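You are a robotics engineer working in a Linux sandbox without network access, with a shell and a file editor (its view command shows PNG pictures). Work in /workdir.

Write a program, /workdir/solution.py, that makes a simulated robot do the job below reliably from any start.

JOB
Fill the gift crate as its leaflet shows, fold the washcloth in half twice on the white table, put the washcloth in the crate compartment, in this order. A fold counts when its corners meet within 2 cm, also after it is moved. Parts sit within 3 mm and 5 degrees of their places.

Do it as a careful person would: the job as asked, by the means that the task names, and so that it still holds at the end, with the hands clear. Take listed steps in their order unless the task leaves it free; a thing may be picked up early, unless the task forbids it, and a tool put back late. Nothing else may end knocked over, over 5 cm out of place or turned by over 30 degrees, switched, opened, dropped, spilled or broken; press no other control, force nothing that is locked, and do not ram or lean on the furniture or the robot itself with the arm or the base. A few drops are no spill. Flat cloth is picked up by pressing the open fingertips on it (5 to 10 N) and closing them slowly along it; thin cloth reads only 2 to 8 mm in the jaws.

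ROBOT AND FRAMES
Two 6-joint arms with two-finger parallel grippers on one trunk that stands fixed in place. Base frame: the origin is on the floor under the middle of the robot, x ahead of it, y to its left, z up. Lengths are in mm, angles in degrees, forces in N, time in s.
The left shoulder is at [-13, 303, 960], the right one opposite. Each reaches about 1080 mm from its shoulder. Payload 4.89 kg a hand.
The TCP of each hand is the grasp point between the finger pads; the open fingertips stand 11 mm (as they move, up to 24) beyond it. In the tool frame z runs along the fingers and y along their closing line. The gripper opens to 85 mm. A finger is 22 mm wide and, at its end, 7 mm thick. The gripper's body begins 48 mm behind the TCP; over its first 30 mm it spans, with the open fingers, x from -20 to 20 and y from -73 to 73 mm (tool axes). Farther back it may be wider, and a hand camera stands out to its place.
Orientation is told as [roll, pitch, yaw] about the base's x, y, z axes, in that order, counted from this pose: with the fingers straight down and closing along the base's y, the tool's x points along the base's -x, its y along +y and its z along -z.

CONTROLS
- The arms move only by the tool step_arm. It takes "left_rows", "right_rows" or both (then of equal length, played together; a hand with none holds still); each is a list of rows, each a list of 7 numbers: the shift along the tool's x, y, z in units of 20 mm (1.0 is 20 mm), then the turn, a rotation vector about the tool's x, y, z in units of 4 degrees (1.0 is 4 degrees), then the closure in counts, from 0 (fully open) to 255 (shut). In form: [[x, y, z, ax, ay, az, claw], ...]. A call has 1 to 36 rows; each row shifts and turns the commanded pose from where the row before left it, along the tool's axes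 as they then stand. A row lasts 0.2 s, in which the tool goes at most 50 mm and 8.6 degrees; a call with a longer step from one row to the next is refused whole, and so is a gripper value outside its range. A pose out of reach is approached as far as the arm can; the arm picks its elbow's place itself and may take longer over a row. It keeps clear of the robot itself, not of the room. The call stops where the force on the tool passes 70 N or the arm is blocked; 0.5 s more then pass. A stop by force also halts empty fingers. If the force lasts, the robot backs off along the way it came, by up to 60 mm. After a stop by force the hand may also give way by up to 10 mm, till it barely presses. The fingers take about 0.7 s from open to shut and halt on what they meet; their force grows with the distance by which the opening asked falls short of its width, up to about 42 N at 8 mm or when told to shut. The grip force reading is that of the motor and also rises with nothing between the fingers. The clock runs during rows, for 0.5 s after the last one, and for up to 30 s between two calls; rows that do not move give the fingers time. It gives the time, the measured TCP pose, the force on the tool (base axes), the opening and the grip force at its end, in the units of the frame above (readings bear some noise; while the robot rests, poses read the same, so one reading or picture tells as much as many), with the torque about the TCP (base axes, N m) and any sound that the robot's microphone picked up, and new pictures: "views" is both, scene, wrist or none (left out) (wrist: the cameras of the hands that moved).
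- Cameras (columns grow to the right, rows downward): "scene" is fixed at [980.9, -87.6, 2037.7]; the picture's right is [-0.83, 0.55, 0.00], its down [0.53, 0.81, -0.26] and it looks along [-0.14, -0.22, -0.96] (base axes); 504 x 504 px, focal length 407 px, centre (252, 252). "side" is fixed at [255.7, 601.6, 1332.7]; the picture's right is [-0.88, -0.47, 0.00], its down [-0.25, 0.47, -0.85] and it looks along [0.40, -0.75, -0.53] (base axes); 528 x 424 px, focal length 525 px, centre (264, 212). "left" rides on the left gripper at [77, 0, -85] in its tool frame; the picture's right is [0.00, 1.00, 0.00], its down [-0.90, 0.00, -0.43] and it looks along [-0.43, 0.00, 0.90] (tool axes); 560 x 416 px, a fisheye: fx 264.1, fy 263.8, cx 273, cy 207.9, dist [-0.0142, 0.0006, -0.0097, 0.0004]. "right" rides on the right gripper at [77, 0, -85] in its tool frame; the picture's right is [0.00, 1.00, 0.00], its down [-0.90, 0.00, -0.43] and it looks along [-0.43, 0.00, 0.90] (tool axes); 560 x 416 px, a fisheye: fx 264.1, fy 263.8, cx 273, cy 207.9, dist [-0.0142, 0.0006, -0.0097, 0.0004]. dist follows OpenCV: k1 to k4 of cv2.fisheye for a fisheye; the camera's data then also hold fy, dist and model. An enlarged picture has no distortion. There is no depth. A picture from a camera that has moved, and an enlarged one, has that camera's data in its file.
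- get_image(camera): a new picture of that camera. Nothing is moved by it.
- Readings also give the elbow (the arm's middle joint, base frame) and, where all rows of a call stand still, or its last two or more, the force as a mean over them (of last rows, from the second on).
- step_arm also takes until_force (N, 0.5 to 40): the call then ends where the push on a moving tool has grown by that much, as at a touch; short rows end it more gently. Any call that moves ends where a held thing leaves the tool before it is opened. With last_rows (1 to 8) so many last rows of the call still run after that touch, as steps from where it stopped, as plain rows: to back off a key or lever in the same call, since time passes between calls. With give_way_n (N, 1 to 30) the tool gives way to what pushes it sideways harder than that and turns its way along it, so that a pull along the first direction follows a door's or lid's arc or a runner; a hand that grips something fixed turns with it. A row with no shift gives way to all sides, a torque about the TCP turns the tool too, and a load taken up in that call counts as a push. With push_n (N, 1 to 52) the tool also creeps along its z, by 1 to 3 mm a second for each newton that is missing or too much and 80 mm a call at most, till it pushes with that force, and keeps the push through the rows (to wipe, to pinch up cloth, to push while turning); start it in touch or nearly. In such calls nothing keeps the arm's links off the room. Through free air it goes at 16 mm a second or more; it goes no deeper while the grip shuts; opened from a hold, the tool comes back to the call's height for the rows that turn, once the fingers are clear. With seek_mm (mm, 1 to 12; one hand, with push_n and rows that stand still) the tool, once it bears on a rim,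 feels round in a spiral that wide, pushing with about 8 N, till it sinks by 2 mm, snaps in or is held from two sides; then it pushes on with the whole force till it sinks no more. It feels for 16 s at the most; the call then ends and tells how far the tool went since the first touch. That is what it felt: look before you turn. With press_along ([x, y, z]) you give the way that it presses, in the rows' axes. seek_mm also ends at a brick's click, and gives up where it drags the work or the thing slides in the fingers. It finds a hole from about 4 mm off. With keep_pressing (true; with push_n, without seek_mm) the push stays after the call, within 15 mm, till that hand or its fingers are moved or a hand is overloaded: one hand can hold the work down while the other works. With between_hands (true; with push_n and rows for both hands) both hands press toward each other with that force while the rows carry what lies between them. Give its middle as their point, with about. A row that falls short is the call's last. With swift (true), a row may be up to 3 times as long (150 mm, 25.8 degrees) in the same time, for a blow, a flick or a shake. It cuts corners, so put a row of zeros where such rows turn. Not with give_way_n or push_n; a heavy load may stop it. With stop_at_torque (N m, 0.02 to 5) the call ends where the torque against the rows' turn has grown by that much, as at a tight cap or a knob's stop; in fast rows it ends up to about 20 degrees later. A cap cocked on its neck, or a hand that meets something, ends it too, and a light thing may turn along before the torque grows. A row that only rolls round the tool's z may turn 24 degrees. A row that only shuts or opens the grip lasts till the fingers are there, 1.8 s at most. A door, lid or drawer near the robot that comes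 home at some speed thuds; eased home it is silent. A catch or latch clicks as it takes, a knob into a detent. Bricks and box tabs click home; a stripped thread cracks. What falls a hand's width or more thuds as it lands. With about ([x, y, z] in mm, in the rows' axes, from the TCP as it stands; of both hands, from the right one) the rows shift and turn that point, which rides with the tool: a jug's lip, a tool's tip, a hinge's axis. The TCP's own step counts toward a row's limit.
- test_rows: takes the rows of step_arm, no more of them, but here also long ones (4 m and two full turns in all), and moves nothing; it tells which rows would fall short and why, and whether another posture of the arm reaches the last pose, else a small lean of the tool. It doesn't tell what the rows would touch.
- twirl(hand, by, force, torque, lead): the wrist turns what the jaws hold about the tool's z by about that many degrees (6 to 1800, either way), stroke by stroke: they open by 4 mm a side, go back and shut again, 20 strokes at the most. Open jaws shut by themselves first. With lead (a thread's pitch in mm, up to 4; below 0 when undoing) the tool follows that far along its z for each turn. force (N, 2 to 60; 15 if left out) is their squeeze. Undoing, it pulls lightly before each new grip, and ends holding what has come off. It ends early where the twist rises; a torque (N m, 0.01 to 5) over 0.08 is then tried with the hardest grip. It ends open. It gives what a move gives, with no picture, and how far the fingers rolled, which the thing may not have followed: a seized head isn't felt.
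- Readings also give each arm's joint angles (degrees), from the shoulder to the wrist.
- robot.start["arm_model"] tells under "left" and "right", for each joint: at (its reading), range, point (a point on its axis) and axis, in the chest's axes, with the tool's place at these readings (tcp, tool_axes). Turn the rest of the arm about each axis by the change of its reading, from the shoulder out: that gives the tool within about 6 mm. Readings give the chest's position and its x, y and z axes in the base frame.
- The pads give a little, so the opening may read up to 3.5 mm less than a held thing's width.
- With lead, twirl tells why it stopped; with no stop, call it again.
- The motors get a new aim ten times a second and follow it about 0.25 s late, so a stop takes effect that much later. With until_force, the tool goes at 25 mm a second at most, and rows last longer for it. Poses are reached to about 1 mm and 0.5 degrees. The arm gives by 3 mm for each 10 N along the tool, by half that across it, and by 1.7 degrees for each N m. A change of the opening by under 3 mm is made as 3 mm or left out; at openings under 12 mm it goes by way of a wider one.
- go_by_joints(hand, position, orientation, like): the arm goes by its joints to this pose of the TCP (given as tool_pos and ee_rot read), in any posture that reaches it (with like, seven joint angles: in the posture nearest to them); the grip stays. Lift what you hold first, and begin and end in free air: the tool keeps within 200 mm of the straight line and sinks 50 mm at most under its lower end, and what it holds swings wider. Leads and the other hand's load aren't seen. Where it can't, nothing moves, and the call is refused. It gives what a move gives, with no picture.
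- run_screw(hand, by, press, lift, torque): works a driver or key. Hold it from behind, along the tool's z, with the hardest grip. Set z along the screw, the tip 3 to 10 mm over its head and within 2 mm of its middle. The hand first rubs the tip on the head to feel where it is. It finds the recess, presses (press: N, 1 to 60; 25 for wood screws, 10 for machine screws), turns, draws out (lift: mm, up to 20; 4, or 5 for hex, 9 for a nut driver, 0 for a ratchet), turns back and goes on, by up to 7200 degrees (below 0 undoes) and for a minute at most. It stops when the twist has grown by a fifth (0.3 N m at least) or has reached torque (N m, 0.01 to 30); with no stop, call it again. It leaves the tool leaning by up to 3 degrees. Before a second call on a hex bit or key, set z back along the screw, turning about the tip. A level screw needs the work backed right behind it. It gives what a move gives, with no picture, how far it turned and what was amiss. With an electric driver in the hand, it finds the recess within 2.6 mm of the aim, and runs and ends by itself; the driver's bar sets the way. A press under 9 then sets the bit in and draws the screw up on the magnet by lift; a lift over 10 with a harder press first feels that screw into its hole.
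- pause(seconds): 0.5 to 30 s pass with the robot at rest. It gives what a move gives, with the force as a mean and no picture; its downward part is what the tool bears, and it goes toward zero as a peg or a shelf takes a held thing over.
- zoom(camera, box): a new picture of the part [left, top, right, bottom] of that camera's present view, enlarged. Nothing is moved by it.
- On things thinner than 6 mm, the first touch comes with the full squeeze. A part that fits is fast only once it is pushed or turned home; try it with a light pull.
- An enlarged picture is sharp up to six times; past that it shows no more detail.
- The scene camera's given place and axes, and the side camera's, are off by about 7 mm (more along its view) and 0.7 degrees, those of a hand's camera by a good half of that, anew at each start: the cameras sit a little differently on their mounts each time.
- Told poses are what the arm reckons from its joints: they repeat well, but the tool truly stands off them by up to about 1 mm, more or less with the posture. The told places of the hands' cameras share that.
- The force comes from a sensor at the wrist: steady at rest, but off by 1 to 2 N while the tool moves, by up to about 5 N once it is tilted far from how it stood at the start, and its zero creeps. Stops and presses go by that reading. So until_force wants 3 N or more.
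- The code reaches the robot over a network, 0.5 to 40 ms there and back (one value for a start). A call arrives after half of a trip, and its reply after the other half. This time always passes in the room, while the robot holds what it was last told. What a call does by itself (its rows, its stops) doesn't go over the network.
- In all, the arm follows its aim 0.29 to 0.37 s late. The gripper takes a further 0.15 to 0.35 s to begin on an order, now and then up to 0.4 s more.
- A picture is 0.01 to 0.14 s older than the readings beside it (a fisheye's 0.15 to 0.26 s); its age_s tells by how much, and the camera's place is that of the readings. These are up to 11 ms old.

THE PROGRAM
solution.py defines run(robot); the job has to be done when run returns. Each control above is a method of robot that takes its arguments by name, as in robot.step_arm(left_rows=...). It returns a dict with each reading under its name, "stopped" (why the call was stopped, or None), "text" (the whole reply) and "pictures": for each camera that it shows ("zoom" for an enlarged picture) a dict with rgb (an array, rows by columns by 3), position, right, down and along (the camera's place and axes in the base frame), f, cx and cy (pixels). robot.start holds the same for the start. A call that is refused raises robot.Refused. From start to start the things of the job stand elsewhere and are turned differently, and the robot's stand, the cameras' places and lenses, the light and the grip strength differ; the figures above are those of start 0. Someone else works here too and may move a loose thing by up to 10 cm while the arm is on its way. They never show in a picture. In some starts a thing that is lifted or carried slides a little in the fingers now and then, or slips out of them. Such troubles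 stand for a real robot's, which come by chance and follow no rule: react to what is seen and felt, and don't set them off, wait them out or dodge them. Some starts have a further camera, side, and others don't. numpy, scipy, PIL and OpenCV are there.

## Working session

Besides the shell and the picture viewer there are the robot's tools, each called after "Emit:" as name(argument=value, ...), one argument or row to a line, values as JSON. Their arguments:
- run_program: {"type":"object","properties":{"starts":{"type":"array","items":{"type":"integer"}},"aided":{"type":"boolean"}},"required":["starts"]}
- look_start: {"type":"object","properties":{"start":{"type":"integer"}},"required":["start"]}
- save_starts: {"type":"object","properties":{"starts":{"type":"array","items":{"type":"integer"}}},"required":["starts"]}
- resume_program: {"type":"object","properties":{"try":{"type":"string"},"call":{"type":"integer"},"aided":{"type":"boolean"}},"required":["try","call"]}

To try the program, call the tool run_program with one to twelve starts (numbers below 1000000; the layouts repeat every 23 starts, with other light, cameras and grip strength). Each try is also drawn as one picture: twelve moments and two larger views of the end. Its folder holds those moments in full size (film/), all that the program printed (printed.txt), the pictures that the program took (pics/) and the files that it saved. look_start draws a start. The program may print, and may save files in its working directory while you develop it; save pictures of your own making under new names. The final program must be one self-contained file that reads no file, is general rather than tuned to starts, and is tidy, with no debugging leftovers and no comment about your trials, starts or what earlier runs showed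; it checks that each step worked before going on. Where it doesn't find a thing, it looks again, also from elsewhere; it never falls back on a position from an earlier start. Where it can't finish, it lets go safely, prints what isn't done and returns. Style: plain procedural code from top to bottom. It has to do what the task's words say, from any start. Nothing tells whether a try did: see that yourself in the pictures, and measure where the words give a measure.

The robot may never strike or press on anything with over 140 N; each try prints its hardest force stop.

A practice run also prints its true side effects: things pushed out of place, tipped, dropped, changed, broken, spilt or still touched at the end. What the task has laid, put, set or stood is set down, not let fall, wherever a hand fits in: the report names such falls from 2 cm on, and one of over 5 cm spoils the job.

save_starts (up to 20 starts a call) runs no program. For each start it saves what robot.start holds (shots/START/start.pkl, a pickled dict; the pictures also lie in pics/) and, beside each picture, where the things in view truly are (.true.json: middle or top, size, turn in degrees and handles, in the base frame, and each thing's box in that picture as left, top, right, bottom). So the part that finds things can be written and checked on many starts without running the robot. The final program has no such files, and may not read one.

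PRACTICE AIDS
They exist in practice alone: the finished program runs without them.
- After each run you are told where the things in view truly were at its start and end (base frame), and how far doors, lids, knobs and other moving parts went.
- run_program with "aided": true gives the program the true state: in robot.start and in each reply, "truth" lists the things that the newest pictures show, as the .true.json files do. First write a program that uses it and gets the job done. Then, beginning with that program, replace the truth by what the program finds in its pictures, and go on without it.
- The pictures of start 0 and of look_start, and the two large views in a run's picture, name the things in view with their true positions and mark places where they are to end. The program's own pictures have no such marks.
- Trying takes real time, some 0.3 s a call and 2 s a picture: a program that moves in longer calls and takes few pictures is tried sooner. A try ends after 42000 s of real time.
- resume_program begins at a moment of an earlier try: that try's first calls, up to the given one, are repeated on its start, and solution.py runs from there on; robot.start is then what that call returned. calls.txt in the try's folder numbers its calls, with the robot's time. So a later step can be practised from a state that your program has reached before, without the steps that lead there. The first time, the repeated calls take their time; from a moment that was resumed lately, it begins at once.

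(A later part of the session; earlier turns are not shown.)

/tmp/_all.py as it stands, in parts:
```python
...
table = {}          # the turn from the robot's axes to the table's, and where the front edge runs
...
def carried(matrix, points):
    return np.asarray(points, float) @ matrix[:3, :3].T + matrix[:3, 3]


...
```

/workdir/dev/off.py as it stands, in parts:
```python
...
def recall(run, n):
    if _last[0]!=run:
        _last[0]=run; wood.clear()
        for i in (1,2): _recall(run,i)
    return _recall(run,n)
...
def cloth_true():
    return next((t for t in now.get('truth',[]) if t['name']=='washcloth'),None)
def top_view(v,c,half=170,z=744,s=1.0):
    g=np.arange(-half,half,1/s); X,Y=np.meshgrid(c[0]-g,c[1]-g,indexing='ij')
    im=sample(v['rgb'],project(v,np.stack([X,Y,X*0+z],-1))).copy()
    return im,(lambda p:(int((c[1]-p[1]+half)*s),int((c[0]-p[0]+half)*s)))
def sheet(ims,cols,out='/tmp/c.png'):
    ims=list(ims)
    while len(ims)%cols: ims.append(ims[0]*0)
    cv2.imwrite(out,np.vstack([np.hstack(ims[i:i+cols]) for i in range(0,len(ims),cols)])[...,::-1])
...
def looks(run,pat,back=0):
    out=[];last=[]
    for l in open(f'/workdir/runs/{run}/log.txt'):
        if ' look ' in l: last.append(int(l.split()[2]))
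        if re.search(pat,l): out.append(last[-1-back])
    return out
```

```bash
cut -c1-330 /workdir/runs/028_start19/log.txt
```

```text
3.0 move [('r', [165.4, -267.0, 1000.0, 30.0, 0.0, 0.0], [-0.0, 0.5, 0.2, -0.2, -0.1, -0.0], [-0.2, -0.5, 0.1], [0.06, -0.05, 0.0], 85.2)]   
9.2 move [('l', [690.0, -30.0, 950.0, 90.0, 0.0, 0.0], [0.3, 0.2, 0.0, 0.2, 0.3, -0.0], [0.0, -0.2, -0.2], [0.04, 0.02, -0.01], 85.2)]   
9.2 [-23.3, -1.3, 0.0, 120.6, 119.1, 89.9, 111.8]
9.2 10 0 left hand would fall short: row 2, 3, 4, 5, 6, 7, 8 (row 2: the arm would meet the robot's body; short by 50.0 mm and 25.0 degrees; another posture of the arm reaches the last pose)
9.2 10 15 left hand would fall short: row 3, 4, 5, 6, 7 (row 3: the arm would meet the robot's body; short by 87.0 mm and 0.0 degrees; another posture of the arm reaches the last pose)
9.2 10 30 left hand would fall short: row 2, 3, 4 (row 2: joint 6 at its end (1 is at the shoulder); short by 28.0 mm and 14.0 degrees; another posture of the arm reaches the last pose)
9.2 -27 0 left hand would fall short: row 3, 4, 5, 6 (row 3: the arm would meet the robot's body; short by 116.0 mm and 0.0 degrees; another posture of the arm reaches the last pose)
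9.2 -27 15 left hand would fall short: row 3, 4 (row 3: the arm would meet the robot's body; short by 59.0 mm and 0.0 degrees; another posture of the arm reaches the last pose)
9.2 -27 30 left hand would fall short: row 2, 3, 4, 5 (row 2: joint 6 at its end (1 is at the shoulder); short by 39.0 mm and 19.0 degrees; another posture of the arm reaches the last pose)
9.2 -60 0 left hand would fall short: row 3, 4 (row 3: the arm would meet the robot's body; short by 96.0 mm and 0.0 degrees; another posture of the arm reaches the last pose)
9.2 -60 15 every row is in reach
9.2 -60 30 left hand would fall short: row 2, 3, 4, 5 (row 2: joint 6 at its end (1 is at the shoulder); short by 49.0 mm and 24.0 degrees; another posture of the arm reaches the last pose)
9.2 -100 0 every row is in reach
9.2 -100 15 every row is in reach
9.2 -100 30 left hand would fall short: row 2, 3, 4, 5, 6 (row 2: joint 6 at its end (1 is at the shoulder); short by 60.0 mm and 30.0 degrees; another posture of the arm reaches the last pose)
9.2 -150 0 every row is in reach
9.2 -150 15 every row is in reach
9.2 -150 30 left hand would fall short: row 2, 3, 4, 5, 6 (row 2: joint 6 at its end (1 is at the shoulder); short by 72.0 mm and 36.0 degrees; another posture of the arm reaches the last pose)
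```

```bash
cd /workdir/runs; for r in 68 91 80 36 40 43; do echo == $r $(grep -c "LAID FLAT" 027_start$r/log.txt) $(grep -E "pinched" 027_start$r/log.txt | tail -1 | cut -d' ' -f3- | sed 's/  */ /g') $(grep -E " width " 027_start$r/log.txt | cut -d' ' -f2-3); awk '/CLOTH arc2/{f=1} f' 027_start$r/log.txt | grep -E "CLOTH (arc2|SHAPE|PUSHED|clamped|laid|END)" | cut -d' ' -f3- | sed 's/ open.*top/ top/' | awk 'NR!=3'; done; cd /workdir/dev; cat > /tmp/a.py <<'E'
exec(open('/workdir/dev/off.py').read())
rows=[]
for tag,z in (('CLOTH SHAPE',765),('CLOTH END',770)):
  for run in ('027_start68','024_start45','027_start91','027_start43','027_start40'):
    v=recall(run,looks(run,tag)[-1]); t=cloth_true(); o=carried(table['axes'],t['own_corners'])
    im,uv=top_view(v,o.mean(0)+[65,65,0],half=100,z=z,s=1.9)
    for p in o: cv2.circle(im,uv(p),3,(255,0,0),1)
    rows.append(im)
sheet(rows,5)
E
python3 /tmp/a.py
```

```text
== 68 1 left [715.4 204.7 6. ] tilt 0.0 yaw -3 8.1 width 10.9
arc2 [24, 231, 3] [[2, 2, 6], [21, 111, 114], [24, 125, 93]] max2d 127 3d 161 top 117.0
SHAPE [27, 227, 3] [[-1, 1, 6], [3, -8, 13], [-1, 8, 22]] max2d 17 3d 23 top 33.0
PUSHED [-16, 225, -11] [[-5, 1, 8], [-5, -8, 25], [-10, 9, 33]] max2d 18 3d 36 top 32.0
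clamped [-29, 230, 14] [[1, -1, 7], [6, -9, 16], [10, 7, 34]] max2d 17 3d 36 top 48.0
laid [188, 17, 30] [[6, -5, 12], [12, -15, 21], [14, 4, 39]] max2d 19 3d 42 top 69.0
END [197, 7, 9] [[-5, 0, 5], [-5, -7, 17], [-17, 13, 24]] max2d 23 3d 32 top 46.0
== 91 1 left [709.6 186.3 4.5] tilt 0.0 yaw -1 7.0 width 9.2
arc2 [24, 229, 3] [[4, 6, 7], [4, 88, 113], [25, 123, 83]] max2d 126 3d 151 top 122.0
SHAPE [23, 228, 3] [[1, 5, 6], [6, -3, 13], [1, 8, 21]] max2d 12 3d 22 top 38.0
PUSHED [-16, 228, -10] [[-3, 6, 12], [-1, -2, 25], [-4, 8, 34]] max2d 12 3d 35 top 36.0
clamped [-26, 233, 14] [[4, 2, 8], [9, -8, 13], [6, 7, 30]] max2d 15 3d 31 top 44.0
laid [188, 22, 32] [[9, -3, 12], [14, -12, 16], [11, 3, 31]] max2d 19 3d 33 top 63.0
END [180, 18, 9] [[8, -1, 6], [13, -8, 13], [3, 7, 21]] max2d 19 3d 22 top 48.0
== 80 1 right [712.3 97.8 5. ] tilt 0.0 yaw -2 8.6 width 9.8
arc2 [26, 234, 4] [[6, 0, 6], [0, 86, 110], [34, 121, 93]] max2d 126 3d 156 top 124.0
SHAPE [25, 234, 3] [[2, -1, 6], [0, -6, 14], [1, 1, 25]] max2d 7 3d 25 top 36.0
PUSHED [-17, 232, -4] [[0, 0, 9], [-2, -5, 21], [-1, 2, 32]] max2d 7 3d 32 top 35.0
clamped [-25, 237, 11] [[1, -2, 6], [6, -10, 17], [15, 1, 37]] max2d 15 3d 40 top 48.0
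laid [194, 19, 30] [[2, -4, 8], [9, -13, 19], [18, 0, 40]] max2d 18 3d 44 top 70.0
END [192, 14, 9] [[-1, -4, 6], [0, -8, 13], [-6, 3, 24]] max2d 13 3d 25 top 42.0
== 36 0 left [716.2 148.4 4.1] tilt 0.0 yaw -1 6.7 width 9.6
arc2 [33, 237, 3] [[1, 4, 6], [0, 91, 117], [11, 122, 89]] max2d 123 3d 152 top 123.0
SHAPE [33, 237, 3] [[-1, 0, 6], [1, -1, 14], [2, 3, 25]] max2d 5 3d 25 top 35.0
PUSHED [-23, 236, -4] [[-1, 0, 6], [0, -1, 20], [0, 3, 31]] max2d 4 3d 31 top 34.0
clamped [-27, 239, 15] [[2, -4, 7], [11, -5, 21], [24, 3, 38]] max2d 24 3d 45 top 53.0
laid [196, 14, 34] [[1, -5, 10], [11, -7, 22], [25, 3, 40]] max2d 26 3d 47 top 74.0
END [190, 10, 9] [[0, -3, 6], [4, -4, 15], [1, 3, 22]] max2d 8 3d 22 top 43.0
== 40 0 left [768.9 138.3 3.9] tilt 0.0 yaw 2 7.9 width 10.4
arc2 [44, 221, 4] [[3, 3, 5], [-5, 83, 111], [4, 121, 87]] max2d 121 3d 149 top 123.0
SHAPE [43, 220, 3] [[0, -1, 6], [-1, 0, 13], [0, 2, 23]] max2d 3 3d 23 top 34.0
PUSHED [-23, 219, -8] [[-2, 0, 6], [-6, 0, 20], [-5, 3, 30]] max2d 6 3d 31 top 31.0
clamped [-27, 222, 18] [[0, -2, 6], [6, -4, 17], [23, 3, 35]] max2d 24 3d 42 top 53.0
laid [192, 13, 35] [[0, -3, 7], [8, -7, 20], [25, 1, 38]] max2d 25 3d 45 top 73.0
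END [187, 9, 9] [[-1, -3, 6], [3, -5, 14], [0, 0, 22]] max2d 6 3d 22 top 42.0
== 43 0 left [766.2 146.1 4.1] tilt 0.0 yaw -1 12.3 width 10.1
arc2 [33, 230, 3] [[2, 3, 6], [8, 113, 109], [8, 123, 96]] max2d 123 3d 157 top 116.0
SHAPE [33, 229, 3] [[-2, 1, 6], [2, 0, 20], [1, 10, 25]] max2d 10 3d 27 top 31.0
PUSHED [-22, 230, -5] [[-2, 1, 6], [0, 0, 26], [-1, 10, 31]] max2d 10 3d 33 top 31.0
clamped [-25, 235, 12] [[2, -4, 13], [10, -5, 24], [16, 8, 34]] max2d 18 3d 38 top 46.0
laid [195, 15, 31] [[3, -5, 12], [11, -6, 23], [16, 8, 35]] max2d 19 3d 39 top 66.0
END [190, 11, 9] [[0, -3, 6], [3, -4, 19], [-2, 10, 23]] max2d 15 3d 25 top 36.0
```

View /tmp/c.png

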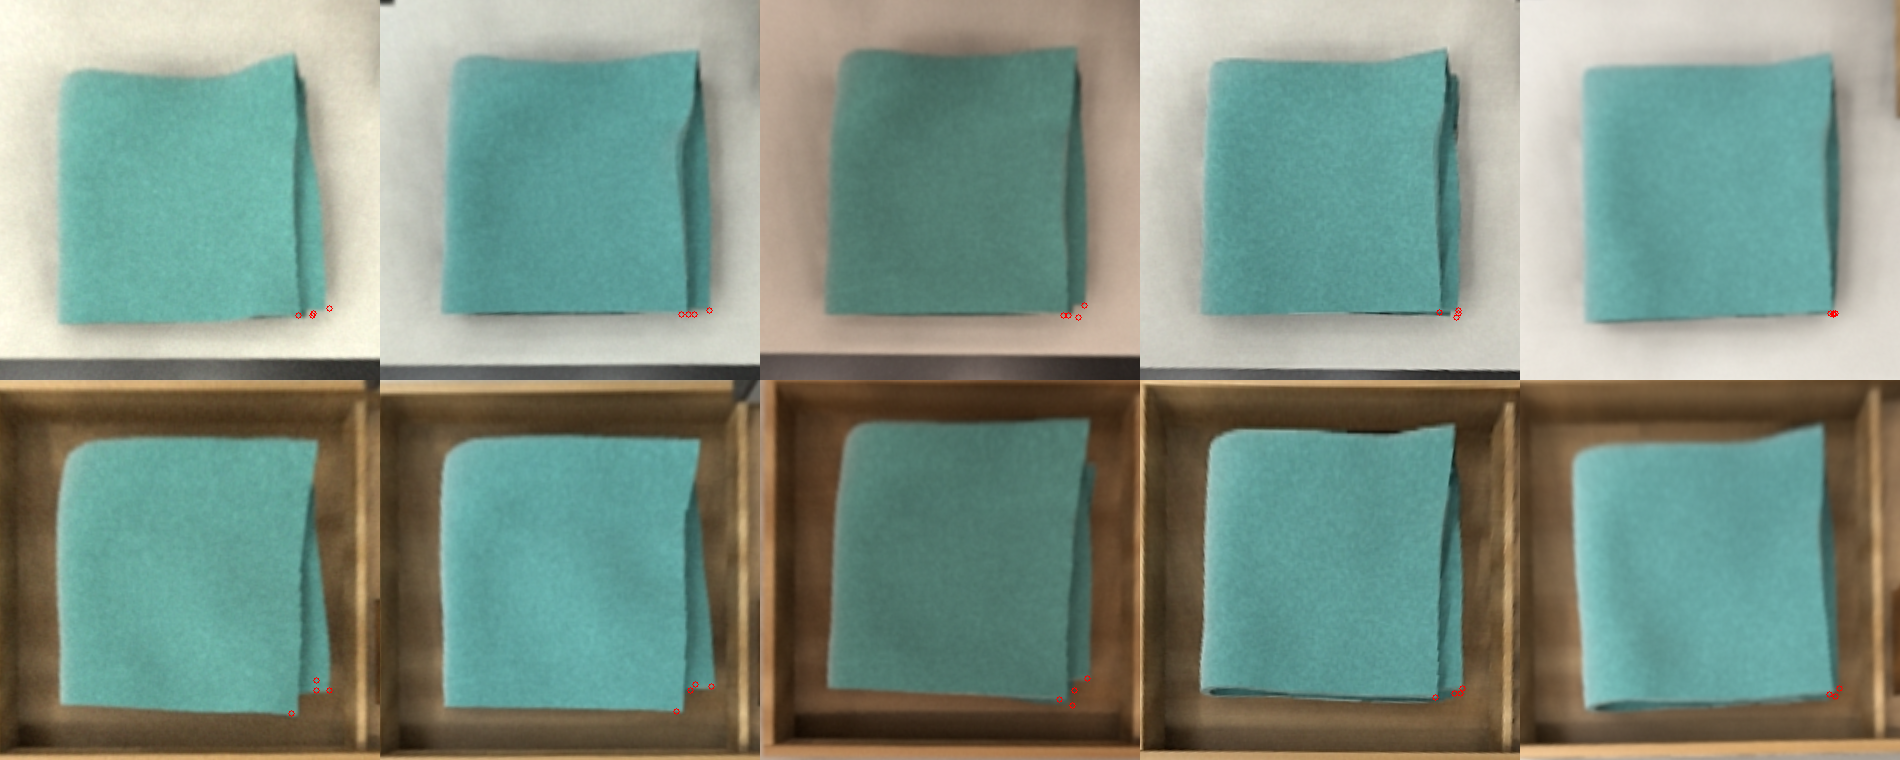

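```bash
cd /workdir/dev; ls; wc -l p/*; cat p/i_cloth*
```

```text
an1.py
an2.py
an3.py
an4.py
bench.py
bench2.py
cl.py
drops.py
e1.py
e2.py
e3.py
e4.py
e5.py
e6.py
ed.py
fin.py
final_021.py
lib0.py
lib1.py
mk.sh
mont.py
off.py
p
p_017
p_019
p_020
p_021
p_026
sh.sh
stat.py.txt
vis.py
x1.py
x10.py
x11.py
x12.py
x2.py
x3.py
x4.py
x5.py
x6.py
x7.py
x8.py
x9.py
   46 p/a_head.py
  117 p/b_geom.py
   75 p/c_move.py
  182 p/d_see.py
   49 p/dbg.py
   11 p/dbg2.py
  351 p/e_fit.py
  128 p/f_plan.py
  270 p/g_parts.py
   95 p/h_clothsee.py
  397 p/i_cloth.py
   29 p/j_run.py
 1750 total

# ---------------------------------------------------------------- handling the cloth

def work_place():
    """The point on the table's front edge behind which the cloth is folded."""
    return np.array([table['front'], work_line(), TABLE])


def in_reach(hand, point, yaw, roll=0, width=0):
    """The pose with the fingertips on the point that is in reach and leans least."""
    for tilt in sorted(range(-40, 41, 5), key=abs):
        pose = tip_pose(point, yaw, roll, tilt, width)
        if reachable(hand, pose) and reachable(hand, pose + 90 * RISE):
            return pose + RISE * (11 * abs(np.sin(np.radians(tilt))) + (width / 2 + 7) * abs(np.sin(np.radians(roll))))
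    return None


def in_crate(points):
    return np.all(np.abs(carried(np.linalg.inv(world['crate']), points)) < (104, 184, 38), axis=1)


def tips(hand):
    return carried(measured(hand), UP * tip_length(0))


def has_cloth(*hands, least=1.5):
    return all(jaws[hand] == 0 and now[hand + '_grip_width'] > least for hand in hands)


def pinch(robot, hand, pose, width, drift=0):
    """Presses the open fingertips on the cloth, shuts them slowly, shifting by drift as they go, and lifts a little."""
    move(robot, {hand: pose + 30 * RISE}, step=20, width=width)
    idle = now[hand + '_force'][2]
    move(robot, {hand: pose + 3 * RISE}, step=14)
    slide = measured(hand)[:3, :3].T @ toward(pose[3] + 90) * drift / 8 / 20
    rows = [[0, 0, 0, 0, 0, 0, closure(width)]] * 3
    rows += [[*map(float, slide), 0, 0, 0, closure(each)] for each in np.linspace(width, 10, 9)[1:]]
    rows += [[0, 0, 0, 0, 0, 0, closure(0)]] * 4
    jaws[hand] = 0
    now.update(robot.step_arm(**{hand + '_rows': rows}, push_n=max(2, 7 + idle), press_along=downward(hand)))
    LOG('pinched', hand, tips(hand) - [0, 0, 740], 'tilt', pose[5], 'yaw %.0f' % pose[3], now[hand + '_grip_width'], now['stopped'] or '')
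    move(robot, {hand: here(hand) + 20 * RISE}, step=10)


def let_go(robot, hands, width):
    grip(robot, hands, width)
    risen = {hand: here(hand) + 25 * RISE for hand in hands}
    move(robot, risen, step=12)
    move(robot, {hand: pose + RISE * max(0, 865 - pose[2]) for hand, pose in risen.items()})


def calibrate_other(robot):
    """Calibrates the camera of the hand that has not been at work yet."""
    hand = other_hand(lead_hand())
    park(robot, lead_hand())
    target = world['crate'][:3, 3] + [0, 100, 0]
    for turn in (-8, 12, -28):
        view = look_at(robot, hand, target, heading(target - shoulder(hand)) - heading(table['axes'][:, 0]) + turn, 350)
        find_fingers(view)
        quality = calibrate([view], 0.01)
        LOG('calibrated', hand, quality, mount[hand][:3, 3])
        if quality > 0.55:
            return park(robot, hand)
    raise RuntimeError("the %s hand's camera cannot be calibrated" % hand)


# ---------------------------------------------------------------- the first fold

def corner_grip(hand, corner):
    """The pose for pinching a corner, with the outer finger beside the edge toward the other hand."""
    edge = wrapped(heading(corner['left' if hand == 'right' else 'right']) + 90 * SIDE[hand]) - 90 * SIDE[hand]
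    point = corner['point'] + 15 * toward(edge) + 17 * toward(edge + 90 * SIDE[hand]) + 2 * UP
    poses = (in_reach(hand, point, edge + turn, 0, 44) for turn in (0, 10, -10, 20, -20, 30, -30))
    return next((pose for pose in poses if pose is not None and not in_crate(carried(frame(pose), hand_points(60))).any()), None)


def within_reach(hand, corners):
    return [corner for corner in corners if corner_grip(hand, corner) is not None]


def take_corner(robot, hand, corner):
    """Looks at a corner from close by and pinches it. Gives the corner's merit, or None if the hand does not hold it."""
    for _ in range(3):
        pose = corner_grip(hand, corner)
        if pose is None or not go_over(robot, hand, pose + 75 * RISE, level=840, width=70):
            return None
        expected, corner = corner['point'], corner_near(look(robot, hand), corner['point'], 45)
        if corner is None:
            return None
        LOG('corner', hand, CERR(corner['point']), 'merit %.1f' % corner['merit'], 'moved %.0f' % np.linalg.norm(corner['point'] - expected))
        pose = corner_grip(hand, corner)
        if pose is not None and np.linalg.norm(corner['point'] - expected) < 20:
            pinch(robot, hand, pose, 44)
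            if has_cloth(hand):
                return corner['merit']
    return None


def fetch(robot, corner):
    """Draws a corner with the left hand to where the right one can take it. Tells whether it came along."""
    held = take_corner(robot, 'left', corner) is not None
    if held:
        end = np.array([table['front'] + 40, world['crate'][1, 3] + 228, TABLE + 14])
        held = move(robot, {'left': tip_pose(end, heading(tips('left') - end) - 50)}, step=15) and has_cloth('left')
    let_go(robot, ['left'], 50)
    CLOG('fetched')
    return held


def take_edge(robot, corners):
    """Takes two neighbouring corners, one in each hand, drawing out the slack between them. Gives the lesser merit, or None."""
    pair = best_pair(within_reach('right', corners), corners)
    first = pair and take_corner(robot, 'right', pair[0])
    if first is None:
        return None
    way = pair[1]['point'] - pair[0]['point']
    slack = CLOTH - np.linalg.norm(way)
    if slack > 20:
        move(robot, {'right': tip_pose(tips('right') - unit(way) * slack, aim['right'][3], 0, 25)}, step=15)
        view = look_at(robot, 'left', pair[1]['point'] - 30 * unit(way), -60 - heading(table['axes'][:, 0]), 230)
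        held = {'point': tips('right') - 15 * unit(way), 'left': unit(way), 'merit': 0}
        pair = best_pair([held], within_reach('left', corners_of(view)))
        CLOG('pulled')
    second = pair and take_corner(robot, 'left', pair[1])
    return min(first, second) if second is not None and has_cloth('right') else None


def both_at(point, span, lean=0, turn=0):
    """Poses of both hands that hold an edge level across a point, each leaning forward as near to lean as its arm allows."""
    poses = {}
    for hand in HANDS:
        tip = point + span / 2 * toward(turn + 90 * SIDE[hand])
        leans = sorted(range(-40, 60), key=lambda each: abs(each - lean))
        choices = [tip_pose(tip, turn - 90 * SIDE[hand], SIDE[hand] * each) for each in leans]
        poses[hand] = next((pose for pose in choices if 215 < arm_layout(hand, pose)[0] < STRETCH + 10), choices[0])
    return poses


def draw_flat(robot):
    """Hangs the cloth by the held edge and draws it over the table's front edge, so that it lies flat behind the hands.

    Where reach is short, the hands rise instead of going far. Gives the span between them.
    """
    front, span = work_place(), CLOTH - 33
    narrow = np.clip(np.linalg.norm(tips('left') - tips('right')) - 10, 200, span - 10)
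    raised = {hand: here(hand) + [-20, 0, 60, 0, 0, 0] for hand in HANDS}
    move(robot, raised, both_at(front + [20, 0, 230], narrow), both_at(front + [-50, 0, 260], narrow), step=30)
    if not move(robot, both_at(front + [-50, 0, 260], span), step=5, until_force=5):
        span = np.clip(np.linalg.norm(tips('left') - tips('right')) - 8, narrow, span)
    LOG('span %.0f' % span, now['left_force'], now['right_force'])
    way = ((-50, 50, 0), (40, 40, 10), (140, 150, 0) if cramped() else (262, 25, 33))
    legs = [both_at(front + [x, 0, z], span, lean) for x, z, lean in way]
    if not move(robot, *legs, step=25):
        move(robot, legs[-1], step=25)
    return span


def fold_back(robot, span, clean):
    """Lifts the held edge to see the two free corners. If the edge is held cleanly, lays it on them, else flat again.

    Tells whether the cloth was spread.
    """
    front = work_place()
    CLOG('drawn')
    way = ((135, 90, 0), (105, 100, 0)) if cramped() else ((205, 65, 25), (150, 100, 10))
    move(robot, *[both_at(front + [x, 0, z], span, lean) for x, z, lean in way], step=20)
    left, right = (corner_near(look(robot, hand), front + [35, SIDE[hand] * CLOTH / 2, 4], 60) for hand in HANDS)
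    CLOG('top of arc')
    edge = np.zeros(3) if None in (left, right) else left['point'] - right['point']
    spread = abs(np.linalg.norm(edge) - CLOTH) < 18 and has_cloth(*HANDS)
    if not spread or not (clean or cramped()) or FORCE('arc'):
        LOG('LAID FLAT', spread, clean)
        move(robot, both_at(front + [100, 0, 25], span) if cramped() else both_at(front + [262, 0, 25], span, 33), step=20)
        return spread
    LOG('free corners', CERR(left['point']), CERR(right['point']), 'length %.0f' % np.linalg.norm(edge))
    turn = heading(edge) - 90
    end = right['point'] + edge / 2 + 29 * toward(turn) - 7.5 * unit(edge) + 13 * UP
    return move(robot, both_at(end + [30, 0, 38], span - 21, 0, turn), both_at(end, span - 21, 0, turn), step=15)


def fold_forward(robot, view, least_merit):
    """Spreads the cloth and, unless a corner is lumpy or twisted, folds its far side onto its near side.

    Corners out of reach are fetched, and one that finds no partner is drawn aside. Tells whether that brought it on.
    """
    corners = corners_of(view)
    if corners and not within_reach('right', corners):
        return fetch(robot, (best_pair(corners, corners) or corners)[0])
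    park(robot, 'left')
    merit, spread = take_edge(robot, corners), False
    if merit is not None:
        thin = all(now[hand + '_grip_width'] < 9 for hand in HANDS)
        span = draw_flat(robot)
        spread = has_cloth(*HANDS) and fold_back(robot, span, thin and merit > least_merit and span > CLOTH - 38)
    elif has_cloth('right') and not cramped():
        move(robot, {'right': tip_pose(work_place() + [70, -110, 25], 30, 0, 10)}, step=15)
    let_go(robot, HANDS, 50)
    park(robot, other_hand(lead_hand()))
    return spread


# ---------------------------------------------------------------- the second fold

def fold_across(robot, hand, pose, size):
    """Folds the left end of the doubled cloth onto its right end. Tells whether the hand held both layers all the way."""
    yaw = heading(pose[:, 0])

    def inset(corner, left, up):
        return corner + pose[:3, :3] @ [60, left, up]

    above = in_reach(hand, inset(carried(pose, [-size[0] / 2, size[1] / 2, 0]), -21, 8), yaw, -10, 50)
    if above is None or not go_over(robot, hand, above + 70 * RISE, width=50):
        return False
    corner = open_corner(look(robot, hand), pose, size, 1)
    grasp = None if corner is None else in_reach(hand, inset(corner, -17, 8), yaw, -10, 50)
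    if grasp is None:
        return False
    pinch(robot, hand, grasp, 50, -20)
    if not has_cloth(hand, least=5.5):
        move(robot, {hand: grasp}, step=10)
        return False

    def arc(corner, *points):
        start, end = inset(carried(pose, [-size[0] / 2, size[1] / 2, 0]), -21, 8), inset(corner, 44, 26) + 1.5 * pose[:3, 0]
        return [{hand: tip_pose(start + share * (end - start) + rise * UP, yaw, roll, grasp[5])} for share, rise, roll in points]

    corner = carried(pose, [-size[0] / 2, -size[1] / 2, 0])
    move(robot, *arc(corner, (0.3, 63, -5), (0.6, 87, 0), (0.75, 66, 0)), step=18)
    seen = open_corner(look(robot, hand), pose, size, -1)
    CLOG('arc2'); LOG('seen', None if seen is None else seen - corner, None if seen is None else CERR(seen))
    return move(robot, *arc(corner if seen is None else seen, (0.85, 46, 0), (1, 0, 0)), step=18) and has_cloth(hand)


def fold_again(robot, pose, size):
    hand = nearest_hand(work_place())
    park(robot, other_hand(hand))
    done = fold_across(robot, hand, pose, size)
    let_go(robot, [hand], 40)
    park(robot, other_hand(lead_hand()))
    return done


# ---------------------------------------------------------------- folding till it is done

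def cloth_shape(robot):
    """Looks at the cloth. Gives the view, its rectangle's pose and size, and how often it is folded."""
    hand = lead_hand()
    for outlook in ((200, 80), (200, 260), (200, -250), (50, 0)):
        view = look_at(robot, hand, work_place() + [*(outlook + chance.uniform(-15, 15, 2)), 0], 0, 340)
        pose, size, fill = oblong_of(view, 8)
        for _ in range(2):
            if pose is not None and cut_off(view):
                view = look_at(robot, hand, pose[:3, 3], 0, 340)
                pose, size, fill = oblong_of(view, 8)
        if fill > 0.8 and size[0] < 175 and size[1] < 310:
            view = look_at(robot, hand, pose[:3, 3], 0, 260)
            pose, size, fill = oblong_of(view, 8)
        if pose is not None:
            LOG('oblong', size, '%.2f' % fill); CLOG('SHAPE')
            halved = 128 < size[0] < 158 and fill > 0.86
            return view, pose, size, 2 if halved and 132 < size[1] < 162 else 1 if halved and 268 < size[1] < 303 else 0
    raise RuntimeError('the washcloth is not to be seen')


def stir(robot, view):
    """Draws the cloth by one of its flanks across the free part of the table, so that other corners come to light."""
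    hand = lead_hand()
    outline = outline_of(view, 10)
    if outline is None:
        return
    middle = outline.mean(0)
    flanks = sorted(outline[::15], key=lambda point: np.linalg.norm(point - middle) + chance.uniform(0, 30))
    points = [point + 25 * unit(middle - point) for point in flanks if point[0] > table['front'] + 40]
    poses = (in_reach(hand, point * (1 - UP) + TABLE * UP, wrapped(heading(point - middle) + 90, 180), 0, 44) for point in points)
    pose = next((pose for pose in poses if pose is not None), None)
    LOG('STIR', pose)
    if pose is None or not go_over(robot, hand, pose + 100 * RISE, width=44):
        return
    move(robot, {hand: pose}, step=5, until_force=4)
    pinch(robot, hand, here(hand), 44)
    start, ends = tips(hand), [np.array([table['front'] + x, free_line() + y, TABLE + 40]) for x in (50, 240) for y in (-70, 170)]
    end = max(ends, key=lambda end: np.linalg.norm(end - start) + (end - start) @ unit(start - middle))
    move(robot, {hand: here(hand) + 90 * RISE}, {hand: tip_pose(end, pose[3], 0, pose[5])}, step=20)
    let_go(robot, [hand], 50)


def fold_cloth(robot):
    """Goes on from whatever shape the cloth has till it lies on the table, folded twice."""
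    failures = 0
    for tries in range(16):
        view, pose, size, folds = cloth_shape(robot)
        if failures > 1 + folds or in_crate(outline_of(view, 8)).sum() > 40:
            stir(robot, view)
            failures = 0
        elif folds == 2:
            return pose, size
        else:
            done = fold_again(robot, pose, size) if folds else fold_forward(robot, view, -2.1 - 0.2 * tries)
            failures = 0 if done else failures + 1
    raise RuntimeError('the washcloth does not come to lie folded twice')


# ---------------------------------------------------------------- carrying the folded cloth

def push_out(robot, pose, size):
    """Pushes the folded cloth till its open side stands out over the table's front edge. Tells whether it does."""
    hand = lead_hand()
    first = in_reach(hand, carried(pose, [size[0] / 2 + 30, 0, 2]), heading(pose[:, 0]), 0, 85)
    if first is not None and in_crate(carried(frame(first), hand_points(85))).any():
        first = None
    overhang, travel = table['front'] + size[0] / 2 - pose[0, 3], 23
    for _ in range(4):
        LOG('overhang %.0f' % overhang, size); CLOG('PUSHED')
        if overhang > 19 or first is None or not go_over(robot, hand, first + 45 * RISE, width=85):
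            break
        travel += 33 - overhang
        last = first + [-travel, pose[1, 3] - first[1], 0, -first[3], 0, 0]
        move(robot, *[{hand: each} for each in (first, last, last + [10, 0, 10, 0, 0, 0], last + [10, 0, 60, 0, 0, 0])], step=10)
        outline = outline_of(look_at(robot, hand, np.array([table['front'] + 10, pose[1, 3], TABLE]), 0, 220), 12)
        if outline is None:
            return False
        overhang = table['front'] - np.min(outline[np.abs(outline[:, 1] - pose[1, 3]) < 30, 0], initial=table['front'])
    return overhang > 19


def scoop_pose(point, lean, width, turn=0):
    """The pose of a hand, pointing forward with one finger over the other, that has the lower pad's tip at the point."""
    pose = tip_pose(point, 90 + turn, -lean, 0, width)
    return pose - [*frame(pose)[:3, 1] * width / 2, 0, 0, 0]


def clamp(robot, y):
    """Gets the lower finger under the overhanging side of the cloth and shuts on it. Tells whether it has all layers."""
    hand = lead_hand()

    def at(x, z, lean, width):
        return {hand: scoop_pose(np.array([table['front'] + x, y, TABLE + z]), lean, width)}

    if not go_over(robot, hand, at(-68, -30, 74, 85)[hand], level=900, width=85):
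        return False
    if not move(robot, at(-9, -30, 74, 85), at(-7, 3, 78, 85), step=14):
        return False
    move(robot, at(-7, 3, 78, 45), step=5, width=45)
    move(robot, at(-3, 8, 40, 45), step=5)
    for width in (33, 21, 0):
        move(robot, at(-3, 8, 40, max(width, 10)), step=3, width=width)
    grip(robot, [hand], 0)
    CLOG('clamped'); LOG('width', now[hand + '_grip_width'], now[hand + '_force'])
    return has_cloth(hand, least=5.5)


def unclamp(robot):
    """Opens the fingers, draws the lower one away from under the cloth, and rises."""
    hand = lead_hand()
    CLOG('laid')
    back = np.array([*measured(hand)[:3, 2], 0, 0, 0])
    loose = here(hand) + 1.5 * back
    move(robot, {hand: loose}, step=4, width=max(jaws[hand], 36))
    loose[0] -= 14
    move(robot, {hand: loose}, {hand: loose - 30 * back}, {hand: loose - 30 * back + 60 * RISE}, step=6)


def lay_in(robot, goal):
    """Lifts the clamped cloth and lays it down, beginning at the far side of the goal. Tells whether it was held all the way."""
    hand = lead_hand()
    way = [{hand: scoop_pose(carried(goal, [x, 0, z]), 40, 10, heading(goal[:, 0]))} for x, z in ((55, 195), (55, 125), (32, 88), (-13, 52), (-36, 24))]
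    start = here(hand)
    return (move(robot, {hand: start + [35, 0, 70, 0, 0, 0]}, {hand: start + [85, 0, 185, 0, 0, 0]}, step=20)
            and move(robot, way[0], step=25) and has_cloth(hand) and move(robot, *way[1:], step=10))


def in_compartment(robot):
    """Looks whether the cloth lies between the compartment's walls, with no layer standing out from the others."""
    hand = lead_hand()
    view = look_at(robot, hand, carried(world['crate'], [0, 80, 20]), 0, 240)
    track_crate(view)
    pose, size, fill = oblong_of(view, 22)
    CLOG('END'); LOG('oblong', size, '%.2f' % fill)
    if fill < 0.85 or size.min() < 125 or size.max() > 156:
        return False
    x, y, _ = carried(np.linalg.inv(world['crate']), outline_of(view, 22)).T
    LOG('extent', x.min().round(), x.max().round(), y.min().round(), y.max().round())
    return np.abs(x).max() < 99 and -20 < y.min() and y.max() < 179


def put_cloth(robot):
    for _ in range(3):
        pose, size = fold_cloth(robot)
        if not push_out(robot, pose, size):
            continue
        clamped = clamp(robot, pose[1, 3] - 12)
        if clamped:
            lay_in(robot, world['crate'] @ placed([0, 66, 6]))
        unclamp(robot)
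        if clamped and in_compartment(robot):
            return
    raise RuntimeError('the washcloth does not lie folded in the compartment')
```

```bash
cd /workdir/dev; cat p/a_head* p/c_move* p/j_run*; cat mk.sh; cat fin.py
```

```text
"""Fills the gift crate, folds the washcloth twice and lays it into the crate's compartment.

Places are in the table's axes: x from its front edge away from the robot, y along that edge to the left, z up.
A hand's pose is [x, y, z, yaw, roll, tilt]: the TCP, the heading across the closing line, and the leans about that
heading and about the closing line. A thing's pose is a 4 x 4 matrix with its origin in the middle of its foot.
"""
import cv2
import numpy as np
from scipy.ndimage import gaussian_filter1d, maximum_filter1d
from scipy.spatial.transform import Rotation

HANDS = ('left', 'right')
SIDE = {'left': 1, 'right': -1}
UP = np.array([0.0, 0.0, 1.0])
RISE = np.array([0.0, 0.0, 1.0, 0.0, 0.0, 0.0])
DOWN = np.diag([-1.0, 1.0, -1.0])
TABLE = 740.0       # height of the white table
WALL = 322.0        # the room's wall runs this far to the right of the crate's middle
CLOTH = 280.0       # side of the washcloth
STRETCH = 785.0     # longest span from shoulder to wrist that is planned with

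# The parts in the leaflet's order: size, height at which each is gripped, and its seat in the crate's axes.
SIZE = {'dish': (90, 56, 20), 'soap': (72, 45, 25), 'jar': (42, 42, 56), 'tablet': (48, 48, 24), 'vial': (26, 26, 64)}
GRIP_AT = {'dish': 15, 'soap': 17, 'jar': 38, 'tablet': 17, 'vial': 37}
SEAT = {'dish': (-40, -74, 12), 'jar': (46, -60, 12), 'tablet': (46, -132, 12), 'vial': (-40, -148, 12)}
DRUMS = {'jar': ((0, 44, 21), (44, 55.4, 20.7)), 'tablet': ((0, 23.4, 23.8),), 'vial': ((0, 44, 13), (52, 64, 9))}

# The crate's walls, divider, insert and floor: x from, to, y from, to, and height.
CRATE = ((-100, -94, -180, 180, 34), (94, 100, -180, 180, 34), (-100, 100, -180, -174, 34), (-100, 100, 174, 180, 34),
         (-94, 94, -20, -15, 26), (-94, 94, -174, -20, 20), (-94, 94, -15, 174, 6))

# Colours against the white of the table: hue from, to, and least strength.
COLOUR = {'dish': (-62, -25, 0.22), 'soap': (-88, -65, 0.3), 'jar': (50, 95, 0.11), 'tablet': (10, 42, 0.22),
          'vial': (-168, -125, 0.16), 'crate': (-69, -46, 0.15), 'cloth': (160, 195, 0.22)}

chance = np.random.default_rng(0)
aim = {}            # pose that each hand was last sent to
jaws = {}           # commanded opening of each hand
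now = {}            # newest readings
mount = {}          # how each camera sits off its told pose
white = {}          # what white looks like to each camera
wood = {}           # how red the crate's wood looks to each camera
table = {}          # the turn from the robot's axes to the table's, and where the front edge runs
world = {}          # pose of each thing as last seen
seated = {}         # pose, in the crate's axes, of each part that sits in its seat


# ---------------------------------------------------------------- motion

def measured(hand):
    turn = Rotation.from_euler('xyz', now[hand + '_ee_rot'], degrees=True).as_matrix() @ DOWN
    matrix = placed(now[hand + '_tool_pos'])
    matrix[:3, :3] = turn
    return table['axes'] @ matrix


def here(hand):
    pose = pose_of(measured(hand))
    pose[3] = aim[hand][3] + wrapped(pose[3] - aim[hand][3])
    return pose


def downward(hand):
    return [float(value) for value in -measured(hand)[2, :3]]


def closure(width):
    return float(np.clip((85 - width) * 3, 0, 255))


def rows_through(hand, poses):
    rows, before = [], measured(hand)
    for pose in poses:
        step = np.linalg.inv(before) @ frame(pose)
        turn = Rotation.from_matrix(step[:3, :3]).as_rotvec(degrees=True)
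        rows.append([*map(float, step[:3, 3] / 20), *map(float, turn / 4), closure(jaws[hand])])
        before = frame(pose)
    return rows


def in_bounds(hand, pose):
    """The pose, shifted where need be so that the arm reaches it and stays off the wall."""
    pose = np.array(pose, float)
    for _ in range(3):
        span, _, gap, _ = arm_layout(hand, pose)
        pose[:2] -= max(0, span - STRETCH - 18) * unit(pose[:2] - shoulder(hand)[:2])
        pose[1] += max(0, -gap)
    return pose


def steps_between(begin, end, step):
    """Even steps from one list of poses to another: none longer than step, none turning by more than a row can."""
    change = np.array(end) - begin
    count = max(1, np.linalg.norm(change[:, :3], axis=1).max() / step, np.linalg.norm(change[:, 3:], axis=1).max() / 7)
    return list(np.linspace(begin, end, int(np.ceil(count - 1e-6)) + 1)[1:])


def move(robot, *legs, step=40, width=None, **options):
    """Moves the hands through legs of the form {hand: pose}. Tells whether they got there without a stop."""
    hands = list(legs[0])
    way = [np.array([here(hand) for hand in hands])]
    for leg in legs:
        for poses in steps_between(way[-1], [leg[hand] for hand in hands], step):
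            way += steps_between(way[-1], [in_bounds(hand, pose) for hand, pose in zip(hands, poses)], 49)
    if width is not None:
        jaws.update({hand: width for hand in hands})
    for first in range(1, len(way), 36):
        chunk = dict(zip(hands, np.swapaxes(way[first:first + 36], 0, 1)))
        now.update(robot.step_arm(**{hand + '_rows': rows_through(hand, chunk[hand]) for hand in hands}, **options))
        aim.update({hand: chunk[hand][-1] for hand in hands})
        astray = any(np.linalg.norm(here(hand)[:3] - aim[hand][:3]) > 20 for hand in hands)
        LOG('move', [(h[0], aim[h].round(1).tolist(), (here(h) - aim[h]).round(1).tolist(), now[h + '_force'], now[h + '_moment'], now[h + '_grip_width']) for h in hands], (now['stopped'] or '')[:70], 'ASTRAY' * astray, NOISE())
        if now['stopped'] or astray:
            return False
    return True


def grip(robot, hands, width):
    jaws.update({hand: width for hand in hands})
    now.update(robot.step_arm(**{hand + '_rows': [[0, 0, 0, 0, 0, 0, closure(width)]] * 3 for hand in hands}))
    LOG('grip', width, [(now[h + '_grip_width'], now[h + '_grip_force'], now[h + '_force']) for h in hands], NOISE())

# ---------------------------------------------------------------- the job

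def withdraw(robot):
    """Sets down what a hand may still hold, and lifts both hands clear."""
    for hand in HANDS:
        if now[hand + '_grip_width'] > jaws[hand] + 1.5:
            move(robot, {hand: here(hand) + RISE * (TABLE + 30 - here(hand)[2])}, step=5, until_force=4)
            grip(robot, [hand], min(now[hand + '_grip_width'] + 20, 85))
        move(robot, {hand: here(hand) + RISE * max(0, 960 - here(hand)[2])}, step=20)


def run(robot):
    for notes in (mount, white, wood, table, world, seated):
        notes.clear()
    table['axes'] = np.eye(4)
    now.update(robot.start)
    aim.update({hand: pose_of(measured(hand)) for hand in HANDS})
    jaws.update({hand: 85 for hand in HANDS})
    try:
        survey(robot)
        fill_crate(robot)
        calibrate_other(robot)
        put_cloth(robot)
        print('The crate is filled, and the washcloth lies folded in its compartment.')
    except Exception as trouble:
        LOG('FAILED', trouble)
        print('Stopped: %s. Not in place: %s.' % (trouble, ', '.join([name for name in SIZE if name not in seated] + ['washcloth'])))
    withdraw(robot)
#!/bin/bash
cd /workdir/dev; cat p/a_head.py p/dbg.py p/[b-y]_*.py p/dbg2.py $1 > ../solution.py; python3 -m py_compile ../solution.py; date
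import re,glob,ast,builtins
src=''.join(open(f).read() for f in ['p/a_head.py']+sorted(glob.glob('p/[b-y]_*.py')))
src=src.replace(" or FORCE('arc')","").replace(" or FORCE('end')","")
src='\n'.join(l for l in src.split('\n') if not re.match(r'\s*C?LOG\(',l))
src=re.sub(r'\n+(# -{20})',r'\n\n\n\1',src)
tree=ast.parse(src)
defined={n.name for n in ast.walk(tree) if isinstance(n,ast.FunctionDef)}|{n.id for n in ast.walk(tree) if isinstance(n,ast.Name) and isinstance(n.ctx,ast.Store)}|{n.arg for n in ast.walk(tree) if isinstance(n,ast.arg)}|{a.asname or a.name for n in ast.walk(tree) if isinstance(n,(ast.Import,ast.ImportFrom)) for a in n.names}|{n.name for n in ast.walk(tree) if isinstance(n,ast.ExceptHandler)}
used={n.id for n in ast.walk(tree) if isinstance(n,ast.Name) and isinstance(n.ctx,ast.Load)}
print('undefined',used-defined-set(dir(builtins)),'unused',defined-used-{None})
open('../solution.py','w').write(src); print(len(src.split('\n')),'lines, longest',max(map(len,src.split('\n'))))
```

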